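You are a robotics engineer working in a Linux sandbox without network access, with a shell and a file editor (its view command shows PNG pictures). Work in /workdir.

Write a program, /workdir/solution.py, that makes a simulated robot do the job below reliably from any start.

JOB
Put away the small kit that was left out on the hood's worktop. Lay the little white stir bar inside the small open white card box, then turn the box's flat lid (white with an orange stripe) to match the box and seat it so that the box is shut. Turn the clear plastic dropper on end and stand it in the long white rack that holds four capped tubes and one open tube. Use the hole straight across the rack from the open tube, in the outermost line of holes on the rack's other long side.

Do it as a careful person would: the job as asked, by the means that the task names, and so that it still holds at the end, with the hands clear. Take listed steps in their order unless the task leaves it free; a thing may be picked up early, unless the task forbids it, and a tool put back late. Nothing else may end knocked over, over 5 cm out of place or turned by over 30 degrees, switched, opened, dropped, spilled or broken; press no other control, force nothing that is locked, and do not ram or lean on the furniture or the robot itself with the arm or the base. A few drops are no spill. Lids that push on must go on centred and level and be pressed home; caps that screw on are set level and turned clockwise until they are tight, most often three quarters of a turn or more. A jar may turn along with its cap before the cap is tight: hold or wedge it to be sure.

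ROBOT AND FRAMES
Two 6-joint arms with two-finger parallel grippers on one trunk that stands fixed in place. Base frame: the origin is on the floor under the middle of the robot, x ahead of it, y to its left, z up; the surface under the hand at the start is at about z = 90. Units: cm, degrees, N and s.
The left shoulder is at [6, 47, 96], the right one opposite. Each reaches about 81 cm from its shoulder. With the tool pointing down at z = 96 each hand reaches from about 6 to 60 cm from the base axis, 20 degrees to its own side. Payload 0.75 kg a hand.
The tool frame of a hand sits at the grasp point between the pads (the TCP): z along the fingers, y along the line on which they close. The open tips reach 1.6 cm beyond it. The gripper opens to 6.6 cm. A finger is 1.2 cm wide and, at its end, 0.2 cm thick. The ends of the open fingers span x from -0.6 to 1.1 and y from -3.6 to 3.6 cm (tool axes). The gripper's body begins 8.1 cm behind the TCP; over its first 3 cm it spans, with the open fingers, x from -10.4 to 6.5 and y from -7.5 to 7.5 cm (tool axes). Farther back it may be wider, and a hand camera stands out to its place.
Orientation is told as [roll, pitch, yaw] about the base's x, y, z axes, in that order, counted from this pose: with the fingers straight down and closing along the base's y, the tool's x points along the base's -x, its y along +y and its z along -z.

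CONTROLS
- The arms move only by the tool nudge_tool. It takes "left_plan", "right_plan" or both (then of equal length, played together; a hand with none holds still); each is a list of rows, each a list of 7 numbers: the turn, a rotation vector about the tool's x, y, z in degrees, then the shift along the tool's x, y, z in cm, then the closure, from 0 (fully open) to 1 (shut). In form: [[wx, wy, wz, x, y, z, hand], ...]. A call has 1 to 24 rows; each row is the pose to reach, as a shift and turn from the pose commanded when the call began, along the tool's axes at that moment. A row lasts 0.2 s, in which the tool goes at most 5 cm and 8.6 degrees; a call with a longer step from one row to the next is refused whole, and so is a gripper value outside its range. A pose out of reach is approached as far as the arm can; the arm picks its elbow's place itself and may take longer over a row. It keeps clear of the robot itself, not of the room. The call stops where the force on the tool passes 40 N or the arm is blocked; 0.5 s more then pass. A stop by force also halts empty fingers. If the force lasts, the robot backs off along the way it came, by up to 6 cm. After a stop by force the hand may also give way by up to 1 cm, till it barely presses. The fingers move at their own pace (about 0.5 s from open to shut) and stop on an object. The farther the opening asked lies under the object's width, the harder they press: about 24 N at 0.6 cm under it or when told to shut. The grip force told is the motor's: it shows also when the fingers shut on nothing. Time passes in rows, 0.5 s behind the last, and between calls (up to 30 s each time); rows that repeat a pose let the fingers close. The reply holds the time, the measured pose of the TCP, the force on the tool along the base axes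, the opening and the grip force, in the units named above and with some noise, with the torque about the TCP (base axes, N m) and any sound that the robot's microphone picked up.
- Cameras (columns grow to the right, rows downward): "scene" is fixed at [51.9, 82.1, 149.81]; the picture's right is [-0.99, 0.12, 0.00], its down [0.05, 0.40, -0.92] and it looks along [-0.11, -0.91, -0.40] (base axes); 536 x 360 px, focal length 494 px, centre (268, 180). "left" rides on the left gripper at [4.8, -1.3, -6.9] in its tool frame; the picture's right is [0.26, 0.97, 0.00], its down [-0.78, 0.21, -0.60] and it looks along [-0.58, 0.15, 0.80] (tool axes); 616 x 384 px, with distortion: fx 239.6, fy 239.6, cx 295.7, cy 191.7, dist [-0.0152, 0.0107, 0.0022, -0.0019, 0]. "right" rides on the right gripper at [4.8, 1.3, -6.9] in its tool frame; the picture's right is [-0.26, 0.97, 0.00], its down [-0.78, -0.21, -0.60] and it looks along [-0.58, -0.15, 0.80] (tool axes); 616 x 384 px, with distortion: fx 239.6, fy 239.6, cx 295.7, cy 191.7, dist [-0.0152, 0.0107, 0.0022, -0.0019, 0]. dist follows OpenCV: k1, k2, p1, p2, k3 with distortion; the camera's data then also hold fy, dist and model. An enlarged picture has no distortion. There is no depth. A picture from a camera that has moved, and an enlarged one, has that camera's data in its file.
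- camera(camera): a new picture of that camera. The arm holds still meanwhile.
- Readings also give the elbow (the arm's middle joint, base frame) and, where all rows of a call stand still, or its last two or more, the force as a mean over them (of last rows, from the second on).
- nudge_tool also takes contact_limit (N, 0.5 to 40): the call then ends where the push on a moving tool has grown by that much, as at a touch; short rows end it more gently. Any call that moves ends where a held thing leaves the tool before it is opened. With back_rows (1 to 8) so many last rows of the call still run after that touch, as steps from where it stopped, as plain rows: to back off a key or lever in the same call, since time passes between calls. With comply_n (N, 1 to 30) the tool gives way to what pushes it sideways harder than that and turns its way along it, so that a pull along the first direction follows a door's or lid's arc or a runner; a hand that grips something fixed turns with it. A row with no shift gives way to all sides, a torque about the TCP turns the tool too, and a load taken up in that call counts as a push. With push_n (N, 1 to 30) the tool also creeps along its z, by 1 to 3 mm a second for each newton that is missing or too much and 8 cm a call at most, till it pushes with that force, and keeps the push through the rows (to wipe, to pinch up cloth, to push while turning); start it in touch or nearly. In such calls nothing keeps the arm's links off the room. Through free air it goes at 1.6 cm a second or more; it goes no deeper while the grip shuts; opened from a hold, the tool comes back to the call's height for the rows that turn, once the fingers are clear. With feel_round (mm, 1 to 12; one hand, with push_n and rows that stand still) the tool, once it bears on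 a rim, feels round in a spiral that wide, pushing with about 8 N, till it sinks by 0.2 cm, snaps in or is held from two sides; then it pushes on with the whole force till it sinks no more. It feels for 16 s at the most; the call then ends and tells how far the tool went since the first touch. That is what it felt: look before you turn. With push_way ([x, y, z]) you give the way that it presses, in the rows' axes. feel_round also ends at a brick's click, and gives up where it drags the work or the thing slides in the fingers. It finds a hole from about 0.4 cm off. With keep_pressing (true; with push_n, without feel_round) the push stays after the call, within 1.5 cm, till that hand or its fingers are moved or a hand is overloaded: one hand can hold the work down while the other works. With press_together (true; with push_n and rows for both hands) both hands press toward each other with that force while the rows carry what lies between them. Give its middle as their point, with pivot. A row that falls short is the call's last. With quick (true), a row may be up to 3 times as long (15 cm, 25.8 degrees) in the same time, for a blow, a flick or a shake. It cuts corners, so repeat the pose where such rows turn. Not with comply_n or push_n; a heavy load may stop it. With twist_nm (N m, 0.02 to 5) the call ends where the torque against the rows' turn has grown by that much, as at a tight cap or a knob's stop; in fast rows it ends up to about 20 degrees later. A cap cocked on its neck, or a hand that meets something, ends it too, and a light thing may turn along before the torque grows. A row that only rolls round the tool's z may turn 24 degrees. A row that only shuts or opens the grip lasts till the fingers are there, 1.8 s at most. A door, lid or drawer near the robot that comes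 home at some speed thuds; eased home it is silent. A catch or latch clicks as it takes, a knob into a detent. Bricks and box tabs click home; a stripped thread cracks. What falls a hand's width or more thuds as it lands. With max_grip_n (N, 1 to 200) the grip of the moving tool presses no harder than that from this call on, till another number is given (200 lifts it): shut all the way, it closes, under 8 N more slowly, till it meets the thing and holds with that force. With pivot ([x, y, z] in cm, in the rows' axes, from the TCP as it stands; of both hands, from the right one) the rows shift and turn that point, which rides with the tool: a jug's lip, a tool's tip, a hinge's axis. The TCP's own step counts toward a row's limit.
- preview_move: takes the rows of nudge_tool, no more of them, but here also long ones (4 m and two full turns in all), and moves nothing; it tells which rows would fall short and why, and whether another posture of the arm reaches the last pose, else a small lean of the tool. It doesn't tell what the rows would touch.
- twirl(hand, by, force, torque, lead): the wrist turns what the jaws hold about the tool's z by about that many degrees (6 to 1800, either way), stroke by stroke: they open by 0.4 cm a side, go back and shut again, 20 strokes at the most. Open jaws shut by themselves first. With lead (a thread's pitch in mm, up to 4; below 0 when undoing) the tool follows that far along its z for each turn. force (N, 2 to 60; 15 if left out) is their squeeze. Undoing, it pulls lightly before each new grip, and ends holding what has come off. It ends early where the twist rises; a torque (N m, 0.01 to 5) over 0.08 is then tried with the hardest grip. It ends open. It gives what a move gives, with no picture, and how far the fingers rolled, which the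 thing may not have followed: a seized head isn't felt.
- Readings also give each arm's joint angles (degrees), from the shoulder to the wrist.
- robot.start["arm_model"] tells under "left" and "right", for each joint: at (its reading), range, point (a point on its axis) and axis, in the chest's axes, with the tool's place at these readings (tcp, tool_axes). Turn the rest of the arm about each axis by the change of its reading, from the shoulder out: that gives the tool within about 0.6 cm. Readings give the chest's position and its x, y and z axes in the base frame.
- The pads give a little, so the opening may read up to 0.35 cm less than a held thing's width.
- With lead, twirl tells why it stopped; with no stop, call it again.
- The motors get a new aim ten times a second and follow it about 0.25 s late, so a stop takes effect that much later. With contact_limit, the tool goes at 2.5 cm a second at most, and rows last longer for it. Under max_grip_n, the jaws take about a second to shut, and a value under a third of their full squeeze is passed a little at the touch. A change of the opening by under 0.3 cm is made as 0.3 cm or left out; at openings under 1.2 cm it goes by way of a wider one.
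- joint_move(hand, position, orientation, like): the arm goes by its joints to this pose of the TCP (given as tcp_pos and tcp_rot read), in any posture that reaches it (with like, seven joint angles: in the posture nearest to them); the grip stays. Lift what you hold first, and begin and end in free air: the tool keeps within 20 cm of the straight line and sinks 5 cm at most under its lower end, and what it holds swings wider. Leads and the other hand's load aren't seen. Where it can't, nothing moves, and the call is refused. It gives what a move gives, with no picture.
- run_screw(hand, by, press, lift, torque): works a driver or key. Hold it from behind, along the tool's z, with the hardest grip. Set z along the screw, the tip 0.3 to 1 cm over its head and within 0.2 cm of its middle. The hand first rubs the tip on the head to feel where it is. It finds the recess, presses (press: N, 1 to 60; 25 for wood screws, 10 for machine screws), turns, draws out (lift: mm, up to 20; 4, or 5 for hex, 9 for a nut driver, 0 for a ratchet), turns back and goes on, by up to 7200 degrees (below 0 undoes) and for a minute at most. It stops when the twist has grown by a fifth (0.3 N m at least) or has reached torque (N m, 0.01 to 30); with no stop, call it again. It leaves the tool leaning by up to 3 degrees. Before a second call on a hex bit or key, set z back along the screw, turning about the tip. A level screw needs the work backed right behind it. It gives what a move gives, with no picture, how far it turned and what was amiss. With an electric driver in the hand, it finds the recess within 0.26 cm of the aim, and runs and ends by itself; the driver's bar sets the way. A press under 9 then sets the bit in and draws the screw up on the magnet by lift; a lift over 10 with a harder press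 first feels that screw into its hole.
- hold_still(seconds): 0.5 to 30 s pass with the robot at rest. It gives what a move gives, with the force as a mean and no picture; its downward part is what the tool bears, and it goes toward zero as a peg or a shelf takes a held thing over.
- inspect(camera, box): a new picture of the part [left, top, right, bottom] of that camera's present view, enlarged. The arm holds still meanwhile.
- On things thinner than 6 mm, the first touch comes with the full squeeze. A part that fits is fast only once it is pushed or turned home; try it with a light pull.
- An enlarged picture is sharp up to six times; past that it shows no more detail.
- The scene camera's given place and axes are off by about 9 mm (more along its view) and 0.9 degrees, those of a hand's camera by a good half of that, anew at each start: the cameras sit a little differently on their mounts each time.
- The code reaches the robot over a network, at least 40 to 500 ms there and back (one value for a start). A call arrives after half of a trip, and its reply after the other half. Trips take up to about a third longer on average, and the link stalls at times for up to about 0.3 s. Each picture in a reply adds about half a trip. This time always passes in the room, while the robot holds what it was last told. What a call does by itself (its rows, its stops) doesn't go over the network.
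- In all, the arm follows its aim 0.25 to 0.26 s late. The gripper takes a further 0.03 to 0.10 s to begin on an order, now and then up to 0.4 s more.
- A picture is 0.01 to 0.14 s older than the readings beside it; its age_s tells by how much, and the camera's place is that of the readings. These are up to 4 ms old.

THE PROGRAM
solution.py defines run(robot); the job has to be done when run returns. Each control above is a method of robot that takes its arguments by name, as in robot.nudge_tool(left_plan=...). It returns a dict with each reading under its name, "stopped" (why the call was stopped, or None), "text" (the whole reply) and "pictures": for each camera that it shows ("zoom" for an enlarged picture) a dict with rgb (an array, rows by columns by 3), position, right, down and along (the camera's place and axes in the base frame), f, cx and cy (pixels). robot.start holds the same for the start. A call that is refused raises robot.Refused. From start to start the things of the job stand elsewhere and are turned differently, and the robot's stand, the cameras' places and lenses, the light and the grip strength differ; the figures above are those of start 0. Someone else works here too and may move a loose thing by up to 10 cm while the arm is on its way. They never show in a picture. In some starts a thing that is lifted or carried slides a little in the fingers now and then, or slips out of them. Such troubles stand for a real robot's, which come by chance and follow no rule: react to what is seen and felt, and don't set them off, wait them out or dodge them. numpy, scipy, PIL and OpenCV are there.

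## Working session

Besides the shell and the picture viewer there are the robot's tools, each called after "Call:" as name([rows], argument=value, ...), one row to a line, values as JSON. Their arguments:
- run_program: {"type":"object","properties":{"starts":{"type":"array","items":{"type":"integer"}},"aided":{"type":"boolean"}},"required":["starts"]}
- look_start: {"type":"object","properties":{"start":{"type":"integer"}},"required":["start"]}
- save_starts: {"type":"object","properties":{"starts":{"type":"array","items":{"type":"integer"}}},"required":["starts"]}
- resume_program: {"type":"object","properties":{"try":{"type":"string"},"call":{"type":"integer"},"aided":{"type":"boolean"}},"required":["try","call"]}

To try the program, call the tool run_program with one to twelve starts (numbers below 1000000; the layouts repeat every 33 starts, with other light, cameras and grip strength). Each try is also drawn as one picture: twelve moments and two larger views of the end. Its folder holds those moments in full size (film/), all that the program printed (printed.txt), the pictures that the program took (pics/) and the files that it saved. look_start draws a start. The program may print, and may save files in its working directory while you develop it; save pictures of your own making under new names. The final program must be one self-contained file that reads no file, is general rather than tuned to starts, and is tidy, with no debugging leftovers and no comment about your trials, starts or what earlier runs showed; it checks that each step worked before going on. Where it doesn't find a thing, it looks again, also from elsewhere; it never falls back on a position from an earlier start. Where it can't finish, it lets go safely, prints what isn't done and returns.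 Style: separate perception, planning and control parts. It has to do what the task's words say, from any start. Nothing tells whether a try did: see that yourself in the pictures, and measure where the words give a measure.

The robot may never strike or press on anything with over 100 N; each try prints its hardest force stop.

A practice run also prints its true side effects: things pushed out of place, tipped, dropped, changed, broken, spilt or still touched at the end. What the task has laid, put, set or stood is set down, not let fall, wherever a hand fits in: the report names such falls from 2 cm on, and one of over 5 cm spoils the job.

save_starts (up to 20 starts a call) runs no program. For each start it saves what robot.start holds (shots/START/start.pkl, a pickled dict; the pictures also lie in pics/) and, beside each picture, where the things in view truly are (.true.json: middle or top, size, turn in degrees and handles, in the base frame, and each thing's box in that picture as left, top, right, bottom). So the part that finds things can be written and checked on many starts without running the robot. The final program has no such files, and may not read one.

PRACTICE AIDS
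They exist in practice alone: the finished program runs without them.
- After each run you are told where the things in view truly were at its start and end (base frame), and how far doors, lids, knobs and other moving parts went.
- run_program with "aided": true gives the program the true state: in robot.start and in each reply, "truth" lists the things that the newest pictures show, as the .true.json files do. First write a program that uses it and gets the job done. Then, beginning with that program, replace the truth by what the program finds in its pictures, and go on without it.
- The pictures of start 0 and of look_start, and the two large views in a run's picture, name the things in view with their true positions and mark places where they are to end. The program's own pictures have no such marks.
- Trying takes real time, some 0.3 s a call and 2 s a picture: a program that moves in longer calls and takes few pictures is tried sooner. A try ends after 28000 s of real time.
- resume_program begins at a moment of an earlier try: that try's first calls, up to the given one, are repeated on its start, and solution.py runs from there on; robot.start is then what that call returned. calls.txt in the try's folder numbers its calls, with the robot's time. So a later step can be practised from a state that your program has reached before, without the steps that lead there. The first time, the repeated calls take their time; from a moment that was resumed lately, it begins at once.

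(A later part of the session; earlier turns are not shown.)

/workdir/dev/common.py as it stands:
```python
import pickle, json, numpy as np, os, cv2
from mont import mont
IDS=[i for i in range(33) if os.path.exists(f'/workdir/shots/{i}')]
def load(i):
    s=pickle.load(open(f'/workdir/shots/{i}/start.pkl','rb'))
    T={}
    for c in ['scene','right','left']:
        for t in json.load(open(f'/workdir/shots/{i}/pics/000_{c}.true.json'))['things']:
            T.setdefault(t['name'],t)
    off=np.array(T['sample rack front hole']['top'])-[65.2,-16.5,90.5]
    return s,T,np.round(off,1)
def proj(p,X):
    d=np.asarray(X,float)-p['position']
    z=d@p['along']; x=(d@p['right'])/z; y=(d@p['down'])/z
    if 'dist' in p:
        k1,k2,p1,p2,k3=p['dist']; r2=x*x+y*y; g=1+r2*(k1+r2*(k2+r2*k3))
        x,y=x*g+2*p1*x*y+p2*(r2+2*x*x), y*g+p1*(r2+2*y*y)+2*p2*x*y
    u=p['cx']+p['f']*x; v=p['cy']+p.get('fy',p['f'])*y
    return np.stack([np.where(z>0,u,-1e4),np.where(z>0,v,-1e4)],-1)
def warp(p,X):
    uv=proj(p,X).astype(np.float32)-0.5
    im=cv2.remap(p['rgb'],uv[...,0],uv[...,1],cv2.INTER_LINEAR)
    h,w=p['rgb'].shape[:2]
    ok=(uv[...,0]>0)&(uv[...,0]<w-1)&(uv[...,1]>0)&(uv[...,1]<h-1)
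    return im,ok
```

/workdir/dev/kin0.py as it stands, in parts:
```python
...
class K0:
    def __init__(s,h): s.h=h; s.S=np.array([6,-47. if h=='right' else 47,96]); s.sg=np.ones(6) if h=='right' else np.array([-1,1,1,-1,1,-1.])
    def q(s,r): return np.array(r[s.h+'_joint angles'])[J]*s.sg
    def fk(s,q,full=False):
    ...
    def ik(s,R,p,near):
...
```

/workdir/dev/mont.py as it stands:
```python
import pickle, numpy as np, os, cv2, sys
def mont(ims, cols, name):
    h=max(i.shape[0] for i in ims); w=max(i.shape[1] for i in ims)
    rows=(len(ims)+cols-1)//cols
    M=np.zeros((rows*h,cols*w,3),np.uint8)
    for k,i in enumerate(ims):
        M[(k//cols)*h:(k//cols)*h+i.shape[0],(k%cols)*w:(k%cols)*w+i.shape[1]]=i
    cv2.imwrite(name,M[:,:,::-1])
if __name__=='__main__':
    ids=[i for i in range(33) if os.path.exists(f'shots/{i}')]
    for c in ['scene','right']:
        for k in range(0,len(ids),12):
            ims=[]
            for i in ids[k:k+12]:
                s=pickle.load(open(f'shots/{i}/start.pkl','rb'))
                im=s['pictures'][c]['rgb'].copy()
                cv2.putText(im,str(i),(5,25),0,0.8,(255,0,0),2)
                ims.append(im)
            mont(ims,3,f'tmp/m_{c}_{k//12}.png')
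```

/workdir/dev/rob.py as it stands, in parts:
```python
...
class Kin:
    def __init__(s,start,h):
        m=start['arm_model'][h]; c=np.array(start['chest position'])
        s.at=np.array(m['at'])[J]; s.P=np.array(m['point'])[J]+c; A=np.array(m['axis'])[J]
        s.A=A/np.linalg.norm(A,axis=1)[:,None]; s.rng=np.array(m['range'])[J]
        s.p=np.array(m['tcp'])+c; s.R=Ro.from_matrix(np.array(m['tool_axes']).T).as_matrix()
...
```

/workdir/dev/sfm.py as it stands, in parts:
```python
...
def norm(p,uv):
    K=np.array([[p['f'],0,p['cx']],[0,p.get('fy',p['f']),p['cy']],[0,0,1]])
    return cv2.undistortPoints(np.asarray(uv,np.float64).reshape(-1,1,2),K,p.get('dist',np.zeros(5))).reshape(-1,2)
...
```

View /workdir/tmp/a.png

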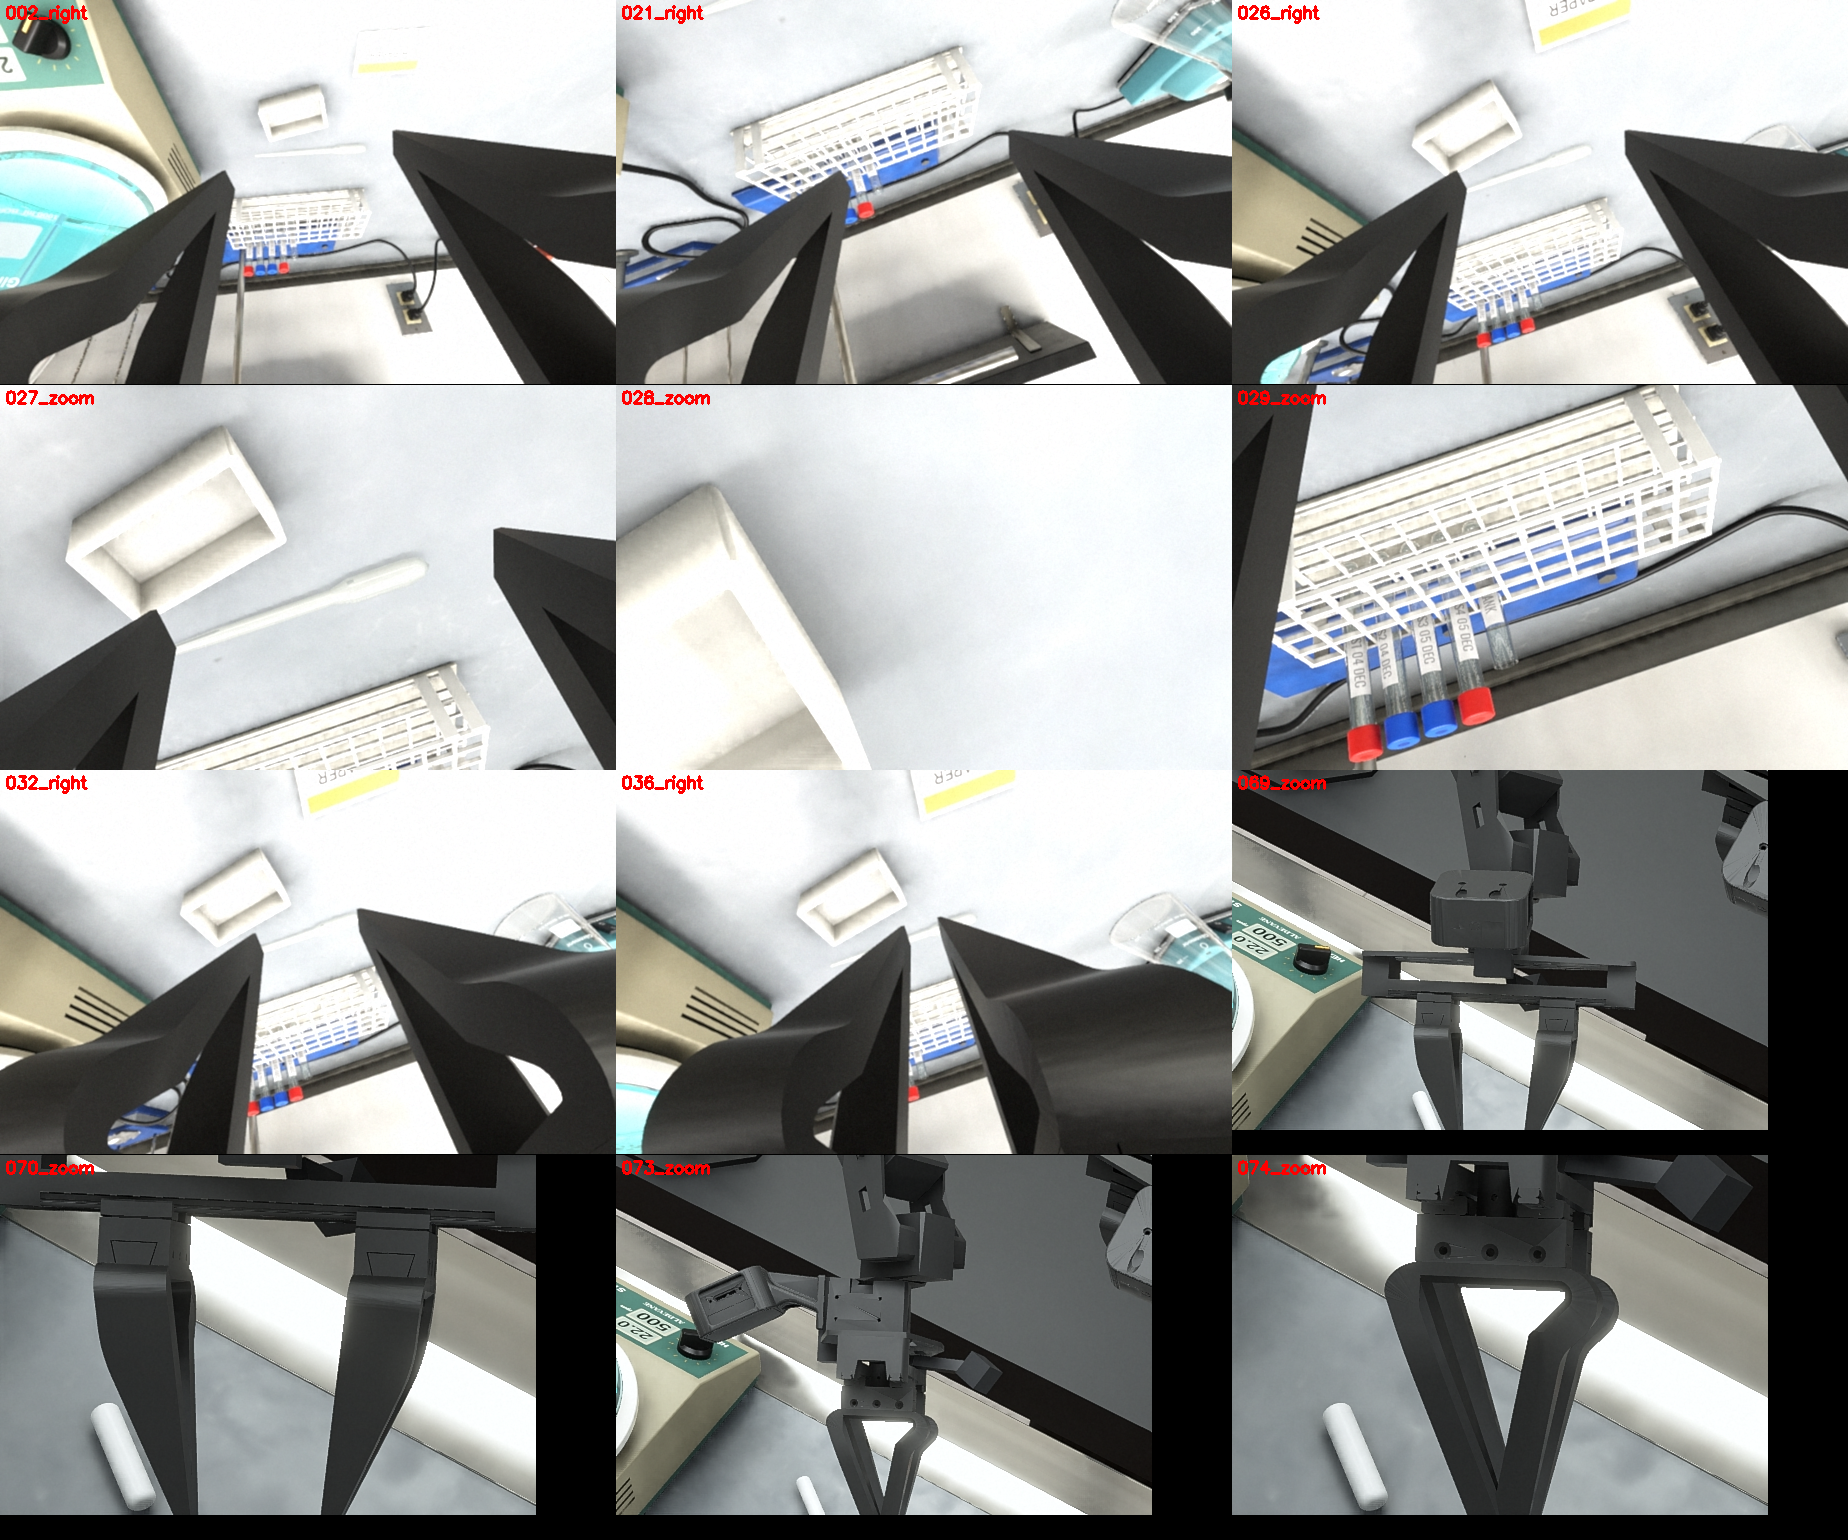

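```bash
cd /workdir/dev; cat > an4.py <<'E'
from kin0 import *
import sys
np.set_printoptions(suppress=True,linewidth=170,precision=2)
K=K0('right')
for run in sys.argv[1:]:
  rec=pickle.load(open(f'/workdir/runs/{run}/rec.pkl','rb'))
  k=[i for i,r in enumerate(rec) if not r['dq'].any()][0]
  for r in rec[k-1:k+22]:
    R,p=r['meas']; q=K.ik(R,p,r['qm'])
    print(r['dq'].round(2),'err',r['qc']-q,'rd',q-r['qm'],'p',p)
E
python3 an4.py 005_start15
python3 - <<'E'
import sys; sys.path.insert(0,'/workdir/dev')
from common import *
for i in IDS:
    s,T,off=load(i); o=[]
    for c,P in(('scene',[52,-8,90]),('right',[58,-22,90]),('left',[50,30,90])):
        p=s['pictures'][c]; im=p['rgb']; g=im.mean(2)
        o.append('%s mean %3d sat %.2f p10 %3d p75 %3d'%(c,g.mean(),(im.min(2)>=250).mean(),np.percentile(g,10),np.percentile(g,75)))
    p=s['pictures']['right']; R=np.diag([-1,1,-1.])
    print(i,' | '.join(o),round(p['f']),im.shape[:2],(R@(p['position']-s['right_tcp_pos'])).round(1))
E
```

```text
[ -0.16 -13.19  25.34  -4.   -29.67  -1.39] err [-0.07 -1.8   0.04 -0.2  -0.14 -0.4 ] rd [ 0.   -0.13  0.22 -0.   -0.21  0.09] p [ 45.03  -6.77 102.25]
[0. 0. 0. 0. 0. 0.] err [-0.08 -1.76  0.08 -0.23 -0.27 -0.01] rd [ 0.01  0.03  0.08 -0.06  0.02  0.11] p [ 44.99  -6.78 102.3 ]
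[0. 0. 0. 0. 0. 0.] err [-0.03 -1.6  -0.09 -0.24 -0.12  0.05] rd [-0.04 -0.03  0.15 -0.05 -0.13  0.04] p [ 45.01  -6.82 102.37]
[0. 0. 0. 0. 0. 0.] err [-0.04 -1.64  0.11 -0.18 -0.49  0.03] rd [-0.03  0.01  0.05 -0.02 -0.06  0.07] p [ 44.98  -6.88 102.42]
[ 0.5 -0.6  1.   1.   1.   1. ] err [ 0.11 -2.24  0.95  0.18 -0.2   0.12] rd [ 0.03  0.01 -0.09 -0.08 -0.05  0.08] p [ 44.38  -6.7  102.24]
[ 0.5 -0.6  1.   1.   1.   1. ] err [ 0.06 -2.17  1.03 -0.06 -0.33  0.07] rd [-0.03  0.04 -0.07 -0.04  0.09  0.03] p [ 43.2   -6.59 102.22]
[ 0.5 -0.6  1.   1.   1.   1. ] err [ 0.1  -2.18  1.07  0.31 -0.28 -0.02] rd [ 0.03 -0.05  0.09 -0.01 -0.07  0.12] p [ 42.27  -6.64 102.13]
[ 0.1  -0.12  0.2   0.2   0.2   0.2 ] err [ 0.1  -2.29  1.31  0.12 -0.59  0.14] rd [ 0.04  0.04 -0.05 -0.12  0.04  0.06] p [ 41.99  -6.61 102.12]
[ 0.1  -0.12  0.2   0.2   0.2   0.2 ] err [ 0.04 -2.05  0.92  0.2  -0.29  0.16] rd [-0.01 -0.02  0.04 -0.   -0.06  0.03] p [ 41.73  -6.62 102.12]
[ 0.05 -0.06  0.1   0.1   0.1   0.1 ] err [ 0.02 -1.97  0.7   0.29 -0.44  0.15] rd [-0.04 -0.06  0.06 -0.09 -0.01  0.04] p [ 41.55  -6.72 102.05]
[ 0.05 -0.06  0.1   0.1   0.1   0.1 ] err [ 0.01 -2.    0.8   0.4  -0.36  0.19] rd [ 0.03  0.01 -0.04 -0.1   0.01  0.11] p [ 41.5   -6.69 102.07]
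[-0.3   0.36 -0.6  -0.6  -0.6  -0.6 ] err [-0.14 -1.62  0.21 -0.19 -0.42 -0.21] rd [-0.03 -0.01 -0.05 -0.01 -0.02  0.  ] p [ 41.73  -6.65 102.13]
[-0.5  0.6 -1.  -1.  -1.  -1. ] err [-0.09 -1.01  0.43 -0.07 -0.4  -0.01] rd [ 0.02 -0.02 -0.07 -0.03  0.05  0.11] p [ 42.87  -6.73 102.96]
[-0.5  0.6 -1.  -1.  -1.  -1. ] err [-0.17 -0.39  0.19 -0.09 -0.37  0.02] rd [-0.   -0.04  0.07 -0.01 -0.08  0.08] p [ 43.79  -6.82 103.54]
[-0.25  0.3  -0.5  -0.5  -0.5  -0.5 ] err [-0.17 -0.1  -0.14 -0.22 -0.14 -0.33] rd [ 0.05 -0.03  0.1  -0.07 -0.11  0.13] p [ 44.25  -6.85 103.72]
[-0.25  0.3  -0.5  -0.5  -0.5  -0.5 ] err [-0.21  0.03  0.19 -0.36 -0.56 -0.02] rd [ 0.04  0.04 -0.03 -0.14 -0.09  0.12] p [ 44.67  -6.88 104.08]
[-0.1   0.12 -0.2  -0.2  -0.2  -0.2 ] err [-0.16  0.14  0.02 -0.5  -0.29 -0.11] rd [-0.01 -0.05  0.04  0.   -0.06  0.11] p [ 44.9   -6.87 104.14]
[-0.1   0.12 -0.2  -0.2  -0.2  -0.2 ] err [-0.22  0.04  0.24 -0.17 -0.55 -0.17] rd [-0.04 -0.02  0.02 -0.03 -0.    0.07] p [ 45.14  -6.93 104.19]
[-0.05  0.06 -0.1  -0.1  -0.1  -0.1 ] err [-0.17 -0.13  0.57 -0.24 -0.63 -0.13] rd [-0.04  0.   -0.01 -0.06 -0.01  0.03] p [ 45.32  -6.9  104.24]
[-0.05  0.06 -0.1  -0.1  -0.1  -0.1 ] err [ 0.03 -0.39  1.03 -0.24 -0.54 -0.02] rd [ 0.   -0.08  0.03 -0.05 -0.1   0.01] p [ 45.69  -6.91 104.3 ]
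[-0.7   0.84 -1.4  -1.4  -1.4  -1.4 ] err [-0.28  0.39 -0.31 -0.07 -0.2  -0.52] rd [ 0.01 -0.02  0.07 -0.03 -0.15  0.12] p [ 46.75  -7.12 104.53]
[ 1.  -1.2  2.   2.   2.   2. ] err [-0.13 -0.74  0.47  0.34  0.2   0.02] rd [-0.04 -0.09  0.2  -0.04 -0.14  0.07] p [ 45.19  -6.78 103.6 ]
[ 0.13 -0.26  1.92  0.42 -2.14  1.81] err [-0.1  -1.05  0.35 -0.21 -0.13  0.06] rd [-0.05  0.05 -0.07  0.03  0.04  0.05] p [ 44.91  -6.45 102.45]
0 scene mean 121 sat 0.00 p10  39 p75 164 | right mean 122 sat 0.05 p10  25 p75 187 | left mean 143 sat 0.02 p10  28 p75 197 240 (384, 616) [ 4.8  1.3 -6.9]
1 scene mean 129 sat 0.00 p10  55 p75 181 | right mean 109 sat 0.01 p10  20 p75 158 | left mean 143 sat 0.01 p10  28 p75 200 240 (384, 616) [ 4.8  1.3 -6.9]
2 scene mean 114 sat 0.02 p10  40 p75 155 | right mean 105 sat 0.00 p10  21 p75 161 | left mean 112 sat 0.00 p10  19 p75 163 240 (384, 616) [ 4.8  1.4 -6.9]
3 scene mean 106 sat 0.00 p10  40 p75 147 | right mean 113 sat 0.05 p10  24 p75 164 | left mean 127 sat 0.04 p10  23 p75 172 240 (384, 616) [ 4.6  1.3 -6.9]
4 scene mean 126 sat 0.03 p10  37 p75 171 | right mean 104 sat 0.00 p10  24 p75 162 | left mean 109 sat 0.02 p10  27 p75 178 240 (384, 616) [ 4.7  1.3 -6.9]
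5 scene mean 114 sat 0.00 p10  45 p75 156 | right mean 101 sat 0.01 p10  18 p75 146 | left mean 120 sat 0.05 p10  26 p75 182 240 (384, 616) [ 4.8  1.3 -6.9]
6 scene mean 137 sat 0.01 p10  44 p75 202 | right mean 155 sat 0.17 p10  39 p75 242 | left mean 146 sat 0.00 p10  29 p75 199 240 (384, 616) [ 4.8  1.2 -6.9]
7 scene mean 133 sat 0.02 p10  50 p75 174 | right mean 118 sat 0.03 p10  26 p75 172 | left mean 120 sat 0.00 p10  25 p75 174 240 (384, 616) [ 4.7  1.3 -6.9]
8 scene mean 126 sat 0.00 p10  54 p75 177 | right mean 114 sat 0.05 p10  20 p75 170 | left mean 124 sat 0.00 p10  24 p75 169 240 (384, 616) [ 4.7  1.3 -6.9]
9 scene mean 139 sat 0.02 p10  48 p75 190 | right mean 108 sat 0.00 p10  23 p75 159 | left mean 128 sat 0.00 p10  26 p75 174 240 (384, 616) [ 4.7  1.3 -6.9]
10 scene mean 111 sat 0.00 p10  42 p75 148 | right mean 106 sat 0.03 p10  21 p75 154 | left mean 108 sat 0.02 p10  24 p75 158 240 (384, 616) [ 4.7  1.4 -6.9]
11 scene mean 121 sat 0.02 p10  39 p75 165 | right mean 106 sat 0.05 p10  19 p75 152 | left mean 125 sat 0.01 p10  28 p75 168 240 (384, 616) [ 4.8  1.3 -6.9]
12 scene mean 143 sat 0.02 p10  54 p75 193 | right mean 124 sat 0.03 p10  30 p75 180 | left mean 134 sat 0.02 p10  34 p75 200 240 (384, 616) [ 4.7  1.4 -6.9]
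13 scene mean 141 sat 0.00 p10  51 p75 190 | right mean 111 sat 0.02 p10  23 p75 160 | left mean 147 sat 0.00 p10  33 p75 199 240 (384, 616) [ 4.7  1.3 -6.9]
14 scene mean 127 sat 0.01 p10  48 p75 168 | right mean 107 sat 0.00 p10  19 p75 165 | left mean 123 sat 0.00 p10  24 p75 168 240 (384, 616) [ 4.7  1.2 -6.9]
15 scene mean 121 sat 0.02 p10  47 p75 164 | right mean 114 sat 0.04 p10  22 p75 169 | left mean 139 sat 0.04 p10  28 p75 193 240 (384, 616) [ 4.7  1.3 -6.9]
16 scene mean 137 sat 0.03 p10  52 p75 191 | right mean 118 sat 0.02 p10  28 p75 180 | left mean 128 sat 0.00 p10  25 p75 178 240 (384, 616) [ 4.7  1.3 -6.9]
17 scene mean 146 sat 0.06 p10  49 p75 202 | right mean 114 sat 0.05 p10  21 p75 165 | left mean 133 sat 0.03 p10  28 p75 197 240 (384, 616) [ 4.7  1.4 -6.9]
18 scene mean 125 sat 0.01 p10  52 p75 174 | right mean 118 sat 0.01 p10  22 p75 180 | left mean 120 sat 0.01 p10  30 p75 191 240 (384, 616) [ 4.7  1.3 -7. ]
19 scene mean 152 sat 0.03 p10  42 p75 204 | right mean 135 sat 0.07 p10  30 p75 196 | left mean 135 sat 0.03 p10  34 p75 185 240 (384, 616) [ 4.7  1.4 -6.9]
20 scene mean 124 sat 0.01 p10  44 p75 177 | right mean 103 sat 0.00 p10  24 p75 161 | left mean 131 sat 0.00 p10  26 p75 182 240 (384, 616) [ 4.6  1.3 -6.7]
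21 scene mean 137 sat 0.01 p10  68 p75 184 | right mean  93 sat 0.00 p10  20 p75 149 | left mean 125 sat 0.00 p10  24 p75 176 240 (384, 616) [ 4.8  1.3 -6.9]
22 scene mean 134 sat 0.02 p10  48 p75 189 | right mean 127 sat 0.04 p10  27 p75 196 | left mean 152 sat 0.01 p10  31 p75 210 240 (384, 616) [ 4.8  1.4 -6.9]
23 scene mean 133 sat 0.00 p10  54 p75 177 | right mean 106 sat 0.02 p10  22 p75 154 | left mean 130 sat 0.00 p10  30 p75 176 240 (384, 616) [ 4.7  1.2 -6.9]
24 scene mean 127 sat 0.02 p10  47 p75 168 | right mean 103 sat 0.01 p10  22 p75 148 | left mean 126 sat 0.02 p10  26 p75 169 240 (384, 616) [ 4.7  1.3 -6.9]
25 scene mean 120 sat 0.02 p10  54 p75 164 | right mean 114 sat 0.04 p10  23 p75 172 | left mean 121 sat 0.05 p10  19 p75 168 240 (384, 616) [ 4.7  1.3 -6.9]
26 scene mean 112 sat 0.00 p10  39 p75 158 | right mean 102 sat 0.00 p10  20 p75 158 | left mean 114 sat 0.00 p10  20 p75 156 240 (384, 616) [ 4.7  1.3 -6.9]
27 scene mean 120 sat 0.02 p10  42 p75 170 | right mean 113 sat 0.03 p10  23 p75 166 | left mean 107 sat 0.02 p10  26 p75 168 240 (384, 616) [ 4.7  1.4 -6.9]
29 scene mean 149 sat 0.03 p10  66 p75 196 | right mean 122 sat 0.01 p10  33 p75 183 | left mean 111 sat 0.00 p10  27 p75 163 240 (384, 616) [ 4.8  1.3 -6.9]
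30 scene mean 140 sat 0.02 p10  71 p75 180 | right mean 127 sat 0.04 p10  29 p75 188 | left mean 130 sat 0.02 p10  26 p75 183 240 (384, 616) [ 4.8  1.3 -6.9]
31 scene mean 146 sat 0.04 p10  70 p75 199 | right mean 124 sat 0.07 p10  24 p75 185 | left mean 115 sat 0.00 p10  24 p75 173 240 (384, 616) [ 4.7  1.4 -6.9]
32 scene mean 115 sat 0.00 p10  43 p75 159 | right mean 101 sat 0.00 p10  18 p75 156 | left mean 102 sat 0.00 p10  17 p75 146 240 (384, 616) [ 4.7  1.2 -6.9]
```

```bash
mkdir -p /workdir/src; cd /workdir/src; cat > p1_geometry.py <<'E'
# ----------------------------------------------------------------------------------------------
# Geometry (cm and degrees; poses are 4 x 4 matrices, and most functions take stacks of them)
# ----------------------------------------------------------------------------------------------

UP = np.array([0.0, 0.0, 1.0])


def unit(v):
    v = np.asarray(v, float)
    return v / np.maximum(np.linalg.norm(v, axis=-1, keepdims=True), 1e-9)


def pose(rotation=None, position=(0.0, 0.0, 0.0)):
    rotation = np.eye(3) if rotation is None else np.asarray(rotation, float)
    position = np.asarray(position, float)
    out = np.zeros(np.broadcast_shapes(rotation.shape[:-2], position.shape[:-1]) + (4, 4))
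    out[..., :3, :3], out[..., :3, 3], out[..., 3, 3] = rotation, position, 1.0
    return out


def turn(axis, angle):
    """Rotation about the x (0), y (1) or z (2) axis."""
    angle = np.radians(angle)
    out = np.zeros(np.shape(angle) + (3, 3))
    i, j = (axis + 1) % 3, (axis + 2) % 3
    out[..., axis, axis] = 1.0
    out[..., i, i] = out[..., j, j] = np.cos(angle)
    out[..., j, i] = np.sin(angle)
    out[..., i, j] = -np.sin(angle)
    return out


def from_rotvec(vector):
    vector = np.asarray(vector, float)
    matrices = Rotation.from_rotvec(np.radians(vector).reshape(-1, 3)).as_matrix()
    return matrices.reshape(vector.shape[:-1] + (3, 3))


def to_rotvec(rotation):
    vectors = Rotation.from_matrix(np.reshape(rotation, (-1, 3, 3))).as_rotvec()
    return np.degrees(vectors).reshape(np.shape(rotation)[:-2] + (3,))


def inverse(T):
    back = np.swapaxes(T[..., :3, :3], -1, -2)
    return pose(back, -(back @ T[..., :3, 3:])[..., 0])


def apply(T, points):
    return np.asarray(points, float) @ np.swapaxes(T[..., :3, :3], -1, -2) + (
        T[..., None, :3, 3] if T.ndim > 2 else T[:3, 3])


def displaced(T, twist):
    """T shifted by twist[:3] and turned about its own origin by twist[3:], in base axes."""
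    twist = np.asarray(twist, float)
    return pose(from_rotvec(twist[..., 3:]) @ T[..., :3, :3], T[..., :3, 3] + twist[..., :3])


def shifted(T, shift):
    return pose(T[..., :3, :3], T[..., :3, 3] + shift)


def difference(A, B):
    """The twist that displaces B to A."""
    rotation = A[..., :3, :3] @ np.swapaxes(B[..., :3, :3], -1, -2)
    return np.concatenate([A[..., :3, 3] - B[..., :3, 3], to_rotvec(rotation)], -1)


def heading(vector):
    return np.degrees(np.arctan2(vector[..., 1], vector[..., 0]))


def wrap(angle, period=360.0):
    return (angle + period / 2) % period - period / 2


def grid(*ranges):
    """All combinations of the given values, one to a row."""
    return np.stack(np.meshgrid(*ranges, indexing="ij"), -1).reshape(-1, len(ranges)).astype(float)


class Kinematics:
    """One arm: waist, shoulder, elbow and a spherical wrist, with the right arm's signs."""

    JOINTS = [0, 1, 3, 4, 5, 6]

    def __init__(self, start, side):
        model = start["arm_model"][side]
        at, point, axis, limits = (np.array(model[key], float)[self.JOINTS]
                                   for key in ("at", "point", "axis", "range"))
        upper, fore, hand = point[2] - point[1], point[4] - point[2], model["tcp"] - point[4]
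        self.side = side
        self.shoulder = point[1] + np.round(start["chest position"], 1)
        self.lengths = np.linalg.norm([upper, fore, hand], axis=1)
        self.signs = np.sign([axis[0, 2], 1, 1, axis[3] @ fore, 1, axis[5] @ hand])
        self.limits = np.sort(limits * self.signs[:, None], axis=1)
        outward = turn(2, at[0] * self.signs[0])[:, 0]
        self.crank = np.degrees(np.arctan2(upper @ outward, upper[2])) - at[1]

    def joints(self, reading):
        return np.array(reading[self.side + "_joint angles"], float)[self.JOINTS] * self.signs

    def chain(self, q):
        """The elbow's place, the forearm's pose at the wrist, and the tool's pose."""
        q = np.asarray(q, float)
        waist = turn(2, q[..., 0])
        elbow = self.shoulder + self.lengths[0] * (waist @ turn(1, q[..., 1] + self.crank))[..., 2]
        fore = waist @ turn(1, q[..., 1] + q[..., 2]) @ turn(2, q[..., 3])
        wrist = elbow + self.lengths[1] * fore[..., 2]
        tool = fore @ turn(1, q[..., 4]) @ turn(2, q[..., 5])
        return elbow, pose(fore, wrist), pose(tool, wrist + self.lengths[2] * tool[..., 2])

    def forward(self, q):
        return self.chain(q)[2]

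    def solve(self, T, flip=False):
        """Joint angles, elbow up, for tool poses; NaN where they are out of reach."""
        upper, fore, hand = self.lengths
        wrist = T[..., :3, 3] - hand * T[..., :3, 2] - self.shoulder
        cosine = ((wrist ** 2).sum(-1) - upper ** 2 - fore ** 2) / (2 * upper * fore)
        bend = np.arccos(np.where(abs(cosine) < 1, cosine, np.nan))
        lean = (np.arctan2(np.hypot(wrist[..., 0], wrist[..., 1]), wrist[..., 2])
                - np.arctan2(fore * np.sin(bend), upper + fore * np.cos(bend)))
        q = [heading(wrist), np.degrees(lean) - self.crank, np.degrees(bend) + self.crank]
        M = np.swapaxes(turn(2, q[0]) @ turn(1, q[1] + q[2]), -1, -2) @ T[..., :3, :3]
        s = -1.0 if flip else 1.0
        q += [np.degrees(np.arctan2(s * M[..., 1, 2], s * M[..., 0, 2])),
              s * np.degrees(np.arccos(np.clip(M[..., 2, 2], -1, 1))),
              np.degrees(np.arctan2(s * M[..., 2, 1], -s * M[..., 2, 0]))]
        return np.stack(q, -1)

    def gravity(self, q):
        """The links' weight as a torque on each joint (N m, roughly)."""
        elbow, fore, tool = self.chain(q)
        wrist = fore[..., :3, 3]
        side = turn(2, np.asarray(q)[..., 0])[..., 1]
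        weights = [(8.0, (self.shoulder + elbow) / 2), (7.5, (elbow + wrist) / 2),
                   (9.0, (wrist + tool[..., :3, 3]) / 2)]
        joints = [(self.shoulder, side, 0), (elbow, side, 1),
                  (wrist, fore[..., :3, 2], 2), (wrist, fore[..., :3, 1], 2)]
        torques = [sum((np.cross(at - origin, -w * UP) * axis).sum(-1) for w, at in weights[first:])
                   for origin, axis, first in joints]
        none = np.zeros_like(torques[0])
        return np.stack([none, *torques, none], -1) / 100
E
cat > p0_head.py <<'E'
import cv2
import numpy as np
from scipy.spatial.transform import Rotation
E
cat > ../dev/lib.py <<'E'
import glob, pickle, os, sys, json, time
sys.path.insert(0,'/workdir/dev')
for _f in sorted(glob.glob('/workdir/src/p*.py')):
    exec(compile(open(_f).read(),_f,'exec'),globals())
np.set_printoptions(suppress=True,linewidth=170,precision=2)
from mont import mont
def loadlog(run): return pickle.load(open(f'/workdir/runs/{run}/log.pkl','rb'))
E
cd ../dev; python3 - <<'E'
from lib import *
from common import load, IDS
for i in (0,4,32):
    s,T,off=load(i)
    for h in('right','left'):
        K=Kinematics(s,h); q=K.joints(s); P=K.forward(q)
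        print(h,K.lengths,K.crank,K.signs,K.shoulder,P[:3,3]-s[h+'_tcp_pos'],K.solve(P)-q,K.gravity(q))
        p=s['pictures'][h]; C=pose(np.stack([p['right'],p['down'],p['along']],1),p['position'])
        Tt=pose(Rotation.from_euler('xyz',s[h+'_tcp_rot'],degrees=True).as_matrix()@np.diag([-1,1,-1.]),s[h+'_tcp_pos'])
        M=inverse(Tt)@C; print(M[:3,3],to_rotvec(M[:3,:3]))
E
```

```text
right [30.59 30.   19.98] 11.221481279753558 [1. 1. 1. 1. 1. 1.] [  6. -47.  96.] [-0.05 -0.01  0.02] [ 0. -0.  0. -0.  0.  0.] [ 0.    4.31  3.76 -0.   -0.01  0.  ]
[ 4.83  1.3  -6.89] [-25.8  -33.3  100.79]
left [30.59 30.   19.97] 11.228518385023182 [-1.  1.  1. -1.  1. -1.] [ 6. 47. 96.] [-0.    0.03  0.04] [-0. -0.  0. -0.  0. -0.] [ 0.    4.63  3.77  0.   -0.01  0.  ]
[ 4.72 -1.27 -6.89] [-31.25 -23.91  72.34]
right [30.58 30.   19.98] 11.23241911514683 [1. 1. 1. 1. 1. 1.] [  6. -47.  96.] [-0.02  0.02 -0.03] [ 0.  0. -0. -0.  0.  0.] [ 0.    5.35  3.74 -0.   -0.01  0.  ]
[ 4.73  1.26 -6.91] [-25.67 -33.34 100.78]
left [30.59 30.   19.97] 11.22741210379288 [-1.  1.  1. -1.  1. -1.] [ 6. 47. 96.] [0.03 0.03 0.04] [-0. -0.  0.  0.  0. -0.] [ 0.    7.61  3.48  0.   -0.01  0.  ]
[ 4.82 -1.26 -6.91] [-31.16 -23.93  72.38]
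right [30.59 30.   19.97] 11.222951477068417 [1. 1. 1. 1. 1. 1.] [  6. -47.  96.] [ 0.   -0.02  0.  ] [ 0. -0.  0.  0. -0. -0.] [ 0.    2.75  3.62 -0.   -0.01  0.  ]
[ 4.72  1.21 -6.9 ] [-25.6  -33.38 100.88]
left [30.59 30.   19.97] 11.22672148760243 [-1.  1.  1. -1.  1. -1.] [ 6. 47. 96.] [-0.    0.01  0.04] [ 0. -0. -0. -0.  0.  0.] [ 0.    3.69  3.69 -0.   -0.01  0.  ]
[ 4.87 -1.25 -6.89] [-31.06 -23.98  72.52]
```

```bash
cd /workdir/src; cat > p2_picture.py <<'E'
# ----------------------------------------------------------------------------------------------
# Perception 1: pictures, and straight edges in them
# ----------------------------------------------------------------------------------------------

class Picture:
    """One picture with its lens. `told` is the camera's pose as read, `pose` the best estimate."""

    def __init__(self, data, joints=None):
        self.rgb = data["rgb"].astype(np.float32)
        self.height, self.width = self.rgb.shape[:2]
        self.focal = np.array([data["f"], data.get("fy", data["f"])], float)
        self.centre = np.array([data["cx"], data["cy"]], float) - 0.5
        self.distortion = np.array(data.get("dist", np.zeros(5)), float)
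        axes = np.stack([data["right"], data["down"], data["along"]], 1)
        self.told = pose(Rotation.from_matrix(axes).as_matrix(), data["position"])
        self.pose = self.told
        self.joints = joints
        self.channels = {}
        dark = (self.channel("bright") < 0.4 * np.percentile(self.channel("bright"), 80))
        dark &= np.ptp(self.rgb, axis=2) < 40
        self.dark = cv2.morphologyEx(dark.astype(np.uint8), cv2.MORPH_OPEN, np.ones((3, 3)))
        self.free = 1.0 - cv2.dilate(self.dark, np.ones((5, 5))).astype(np.float32)

    @property
    def eye(self):
        return self.pose[:3, 3]

    def channel(self, name):
        if name not in self.channels:
            r, g, b = cv2.split(cv2.GaussianBlur(self.rgb, (0, 0), 0.7))
            self.channels[name] = {
                "bright": lambda: (r + g + b) / 3,
                "warm": lambda: (r + g) / 2 - b,
                "pale": lambda: (r + g + b) / 3 + 2 * ((r + g) / 2 - b),
                "orange": lambda: np.minimum(r - b, 2.5 * (g - b)),
                "red": lambda: r - np.maximum(g, b),
                "blue": lambda: b - np.maximum(r, g),
                "cyan": lambda: np.minimum(g, b) - r,
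            }[name]()
        return self.channels[name]

    def plane(self, points):
        """Points of the room on the camera's ideal image plane."""
        local = (np.asarray(points, float) - self.eye) @ self.pose[:3, :3]
        return local[..., :2] / np.where(local[..., 2:] > 0.5, local[..., 2:], np.nan)

    def pixel(self, plane):
        k1, k2, p1, p2, k3 = self.distortion
        x, y = plane[..., 0], plane[..., 1]
        r2 = x * x + y * y
        gain = 1 + r2 * (k1 + r2 * (k2 + r2 * k3))
        bent = np.stack([x * gain + 2 * p1 * x * y + p2 * (r2 + 2 * x * x),
                         y * gain + p1 * (r2 + 2 * y * y) + 2 * p2 * x * y], -1)
        return np.nan_to_num(np.where(r2[..., None] < 4, bent * self.focal + self.centre, np.nan),
                             nan=-1e3)

    def unbend(self, pixels):
        lens = np.array([[self.focal[0], 0, self.centre[0]], [0, self.focal[1], self.centre[1]],
                         [0, 0, 1]])
        pixels = np.asarray(pixels, float)
        return cv2.undistortPoints(pixels.reshape(-1, 1, 2), lens,
                                   self.distortion).reshape(pixels.shape)

    def project(self, points):
        return self.pixel(self.plane(points))

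    def rays(self, plane):
        return unit(np.concatenate([plane, np.ones_like(plane[..., :1])], -1) @ self.pose[:3, :3].T)

    def at_height(self, pixels, height):
        """Where the pixels' rays meet a level plane; NaN for those that do not go down."""
        rays = self.rays(self.unbend(pixels))
        fall = np.where(rays[..., 2:] < -0.05, rays[..., 2:], np.nan)
        return self.eye + rays * (height - self.eye[2]) / fall

    def scale(self, points):
        """Pixels to the cm at these points."""
        depth = (np.asarray(points, float) - self.eye) @ self.pose[:3, 2]
        return self.focal[0] / np.maximum(depth, 0.5)

    def sample(self, image, pixels, outside=None):
        flat = np.reshape(pixels, (-1, 2)).astype(np.float32)
        count = len(flat)
        flat = np.resize(flat, (-(-count // 1024), 1024, 2))
        border = cv2.BORDER_REPLICATE if outside is None else cv2.BORDER_CONSTANT
        values = cv2.remap(image, flat, None, cv2.INTER_LINEAR, borderMode=border,
                           borderValue=outside or 0)
        return values.ravel()[:count].reshape(np.shape(pixels)[:-1])

    def shows(self, points):
        """Which points lie inside the picture and not behind the dark parts of the robot."""
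        return self.sample(self.free, self.project(points), outside=0) > 0.99


class Edge(NamedTuple):
    """A straight edge of a model: the channel falls from `inside` of it to `outside`."""
    start: np.ndarray
    end: np.ndarray
    outward: np.ndarray
    channel: str = "bright"
    slack: float = 0.02
    ridge: float = 0.0

    def moved(self, T):
        return self._replace(start=apply(T, self.start), end=apply(T, self.end),
                             outward=T[:3, :3] @ self.outward)


class Marks(NamedTuple):
    """Measurements: each point is seen on the image line through `seen` across `normal`."""
    points: np.ndarray
    seen: np.ndarray
    normal: np.ndarray
    sigma: np.ndarray

    @staticmethod
    def join(parts):
        empty = Marks(np.zeros((0, 3)), np.zeros((0, 2)), np.zeros((0, 2)), np.zeros(0))
        return Marks(*map(np.concatenate, zip(empty, *parts)))

    def moved(self, T):
        return self._replace(points=apply(T, self.points))

    def residuals(self, camera, T):
        """Misfit in sigmas, and its derivative by a twist of the thing about its origin."""
        world = apply(T, self.points)
        local = (world - camera[:3, 3]) @ camera[:3, :3]
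        plane = local[:, :2] / local[:, 2:]
        slope = np.c_[self.normal, -(self.normal * plane).sum(1)] / local[:, 2:]
        slope = slope @ camera[:3, :3].T / self.sigma[:, None]
        misfit = ((plane - self.seen) * self.normal).sum(1) / self.sigma
        return misfit, np.c_[slope, np.radians(np.cross(world - T[:3, 3], slope))]


def edge_samples(picture, edge, count):
    """Points along an edge, their places on the image plane, and its outward normal there."""
    points = edge.start + np.linspace(0.06, 0.94, count)[:, None] * (edge.end - edge.start)
    plane = picture.plane(points)
    along = unit(plane[-1] - plane[0])
    normal = np.array([along[1], -along[0]])
    middle = points[count // 2]
    outward = picture.plane(middle + 0.05 * edge.outward) - picture.plane(middle)
    return points, plane, normal * (1.0 if normal @ outward >= 0 else -1.0)


def measure_edge(picture, edge, reach, hidden=None, masked=True):
    """Find an edge within `reach` pixels of where it is expected: (Marks, contrast) or None."""
    count, step, focal = 24, 0.5, picture.focal[0]
    points, plane, normal = edge_samples(picture, edge, count)
    if not np.isfinite(plane).all() or np.linalg.norm(plane[-1] - plane[0]) * focal < 4:
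        return None
    scale = picture.scale(points).mean()
    arm = max(2, round(edge.ridge * scale / step)) if edge.ridge else 2
    span = int(np.ceil(reach / step)) + 1
    offsets = np.arange(-span - arm, span + arm + 1) * step
    across = plane[:, None] + offsets[:, None] / focal * normal
    spacing = (plane[1] - plane[0]) / 3
    pixels = picture.pixel(across + np.arange(-1, 2)[:, None, None, None] * spacing)
    profile = picture.sample(picture.channel(edge.channel), pixels).mean(0)
    before, here, after = profile[:, :-2 * arm], profile[:, arm:-arm], profile[:, 2 * arm:]
    response = here - (before + after) / 2 if edge.ridge else before - after
    mask = picture.free if masked else np.ones_like(picture.free)
    usable = picture.sample(mask, pixels[1][:, arm:-arm], outside=0) > 0.99
    if hidden is not None:
        usable &= ~hidden(points)[:, None]
    if usable.any(1).sum() < 6:
        return None
    response = np.where(usable, response, 0.0)

    # The line with the most support, then each sample's own peak beside that line.
    where = np.linspace(0, 1, count)
    ends = grid(np.arange(1, 2 * span), np.arange(1, 2 * span))
    ends = ends[abs(ends[:, 0] - ends[:, 1]) <= max(4, span)]
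    lines = np.rint(ends[:, :1] + (ends[:, 1:] - ends[:, :1]) * where).astype(int)
    support = np.sqrt(np.maximum(response, 0))[np.arange(count), lines].sum(1)
    line = lines[np.argmax(support * (1 - 0.15 * ((ends - span) ** 2).mean(1) / span ** 2))]
    rows = np.arange(count)[:, None]
    near = np.clip(line[:, None] + np.arange(-2, 3), 1, 2 * span - 1)
    peak = near[rows[:, 0], response[rows, near].argmax(1)]
    low, top, high = response[rows, peak[:, None] + np.arange(-1, 2)].T
    good = usable[rows, peak[:, None] + np.arange(-1, 2)].all(1)
    good &= (top >= np.maximum(low, high)) & (top > 1.5)
    if good.sum() < 6:
        return None
    good &= top > 0.3 * np.median(top[good])
    found = (peak - span + 0.5 * (low - high) / np.minimum(low - 2 * top + high, -1e-3)) * step
    basis = np.c_[np.ones(count), (plane - plane[0]) @ unit(plane[-1] - plane[0]) * focal]
    for limit in (1.0, 0.7, 0.7):
        if good.sum() < max(6, 0.45 * usable.any(1).sum()):
            return None
        fitted = basis @ np.linalg.lstsq(basis[good], found[good], rcond=None)[0]
        good &= abs(found - fitted) < limit
    if good.sum() < 5:
        return None
    kept = np.flatnonzero(good)
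    kept = kept[[len(kept) // 8, -1 - len(kept) // 8]]
    scatter = np.std((found - fitted)[good])
    sigma = np.hypot(np.hypot(0.12, 0.5 * scatter), edge.slack * scale) / focal
    marks = Marks(points[kept], plane[kept] + fitted[kept, None] / focal * normal,
                  np.tile(normal, (2, 1)), np.full(2, sigma))
    return marks, float(np.median(top[good]))


def blobs(picture, channel, level, least):
    """Connected patches of a colour, each as an array of pixels."""
    mask = (picture.channel(channel) > level).astype(np.uint8)
    count, labels, stats, _ = cv2.connectedComponentsWithStats(mask)
    return [np.argwhere(labels == i)[:, ::-1].astype(float)
            for i in range(1, count) if stats[i, cv2.CC_STAT_AREA] >= least]


def fit_pose(marks, camera, T, sigma, axes=np.eye(3)):
    """The pose near T that suits the marks; `sigma` says how free it is along and about `axes`."""
    freedom = np.kron(np.eye(2), axes) * np.asarray(sigma, float)
    x = np.zeros(6)
    for soft in (20.0, 8.0, 3.0, 2.0, 2.0):
        misfit, slope = marks.residuals(camera, displaced(T, freedom @ x))
        slope = slope @ freedom
        weight = 1 / (1 + (misfit / soft) ** 2)
        x -= np.linalg.solve(slope.T @ (slope * weight[:, None]) + np.eye(6),
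                             slope.T @ (misfit * weight) + x)
    return displaced(T, freedom @ x)
E
cat > p0_head.py <<'E'
from typing import NamedTuple

import cv2
import numpy as np
from scipy.spatial.transform import Rotation
E
cd ../dev; cat > fing.py <<'E'
from lib import *
from common import load, IDS
ims=[]
for run in ('005_start6','005_start12','005_start15'):
    L=loadlog(run)
    for i,(n,k,r) in enumerate(L):
        if 't' in r: last=r
        if n=='inspect' and k['box']==[150,60,450,250] and last['right_width']<5: ims.append(r['pictures']['zoom']['rgb'].astype(float)**.7*255**.3)
mont([i.astype(np.uint8) for i in ims[2:]],2,'/workdir/tmp/a.png')
E
python3 fing.py
```

```text
(no output)
```

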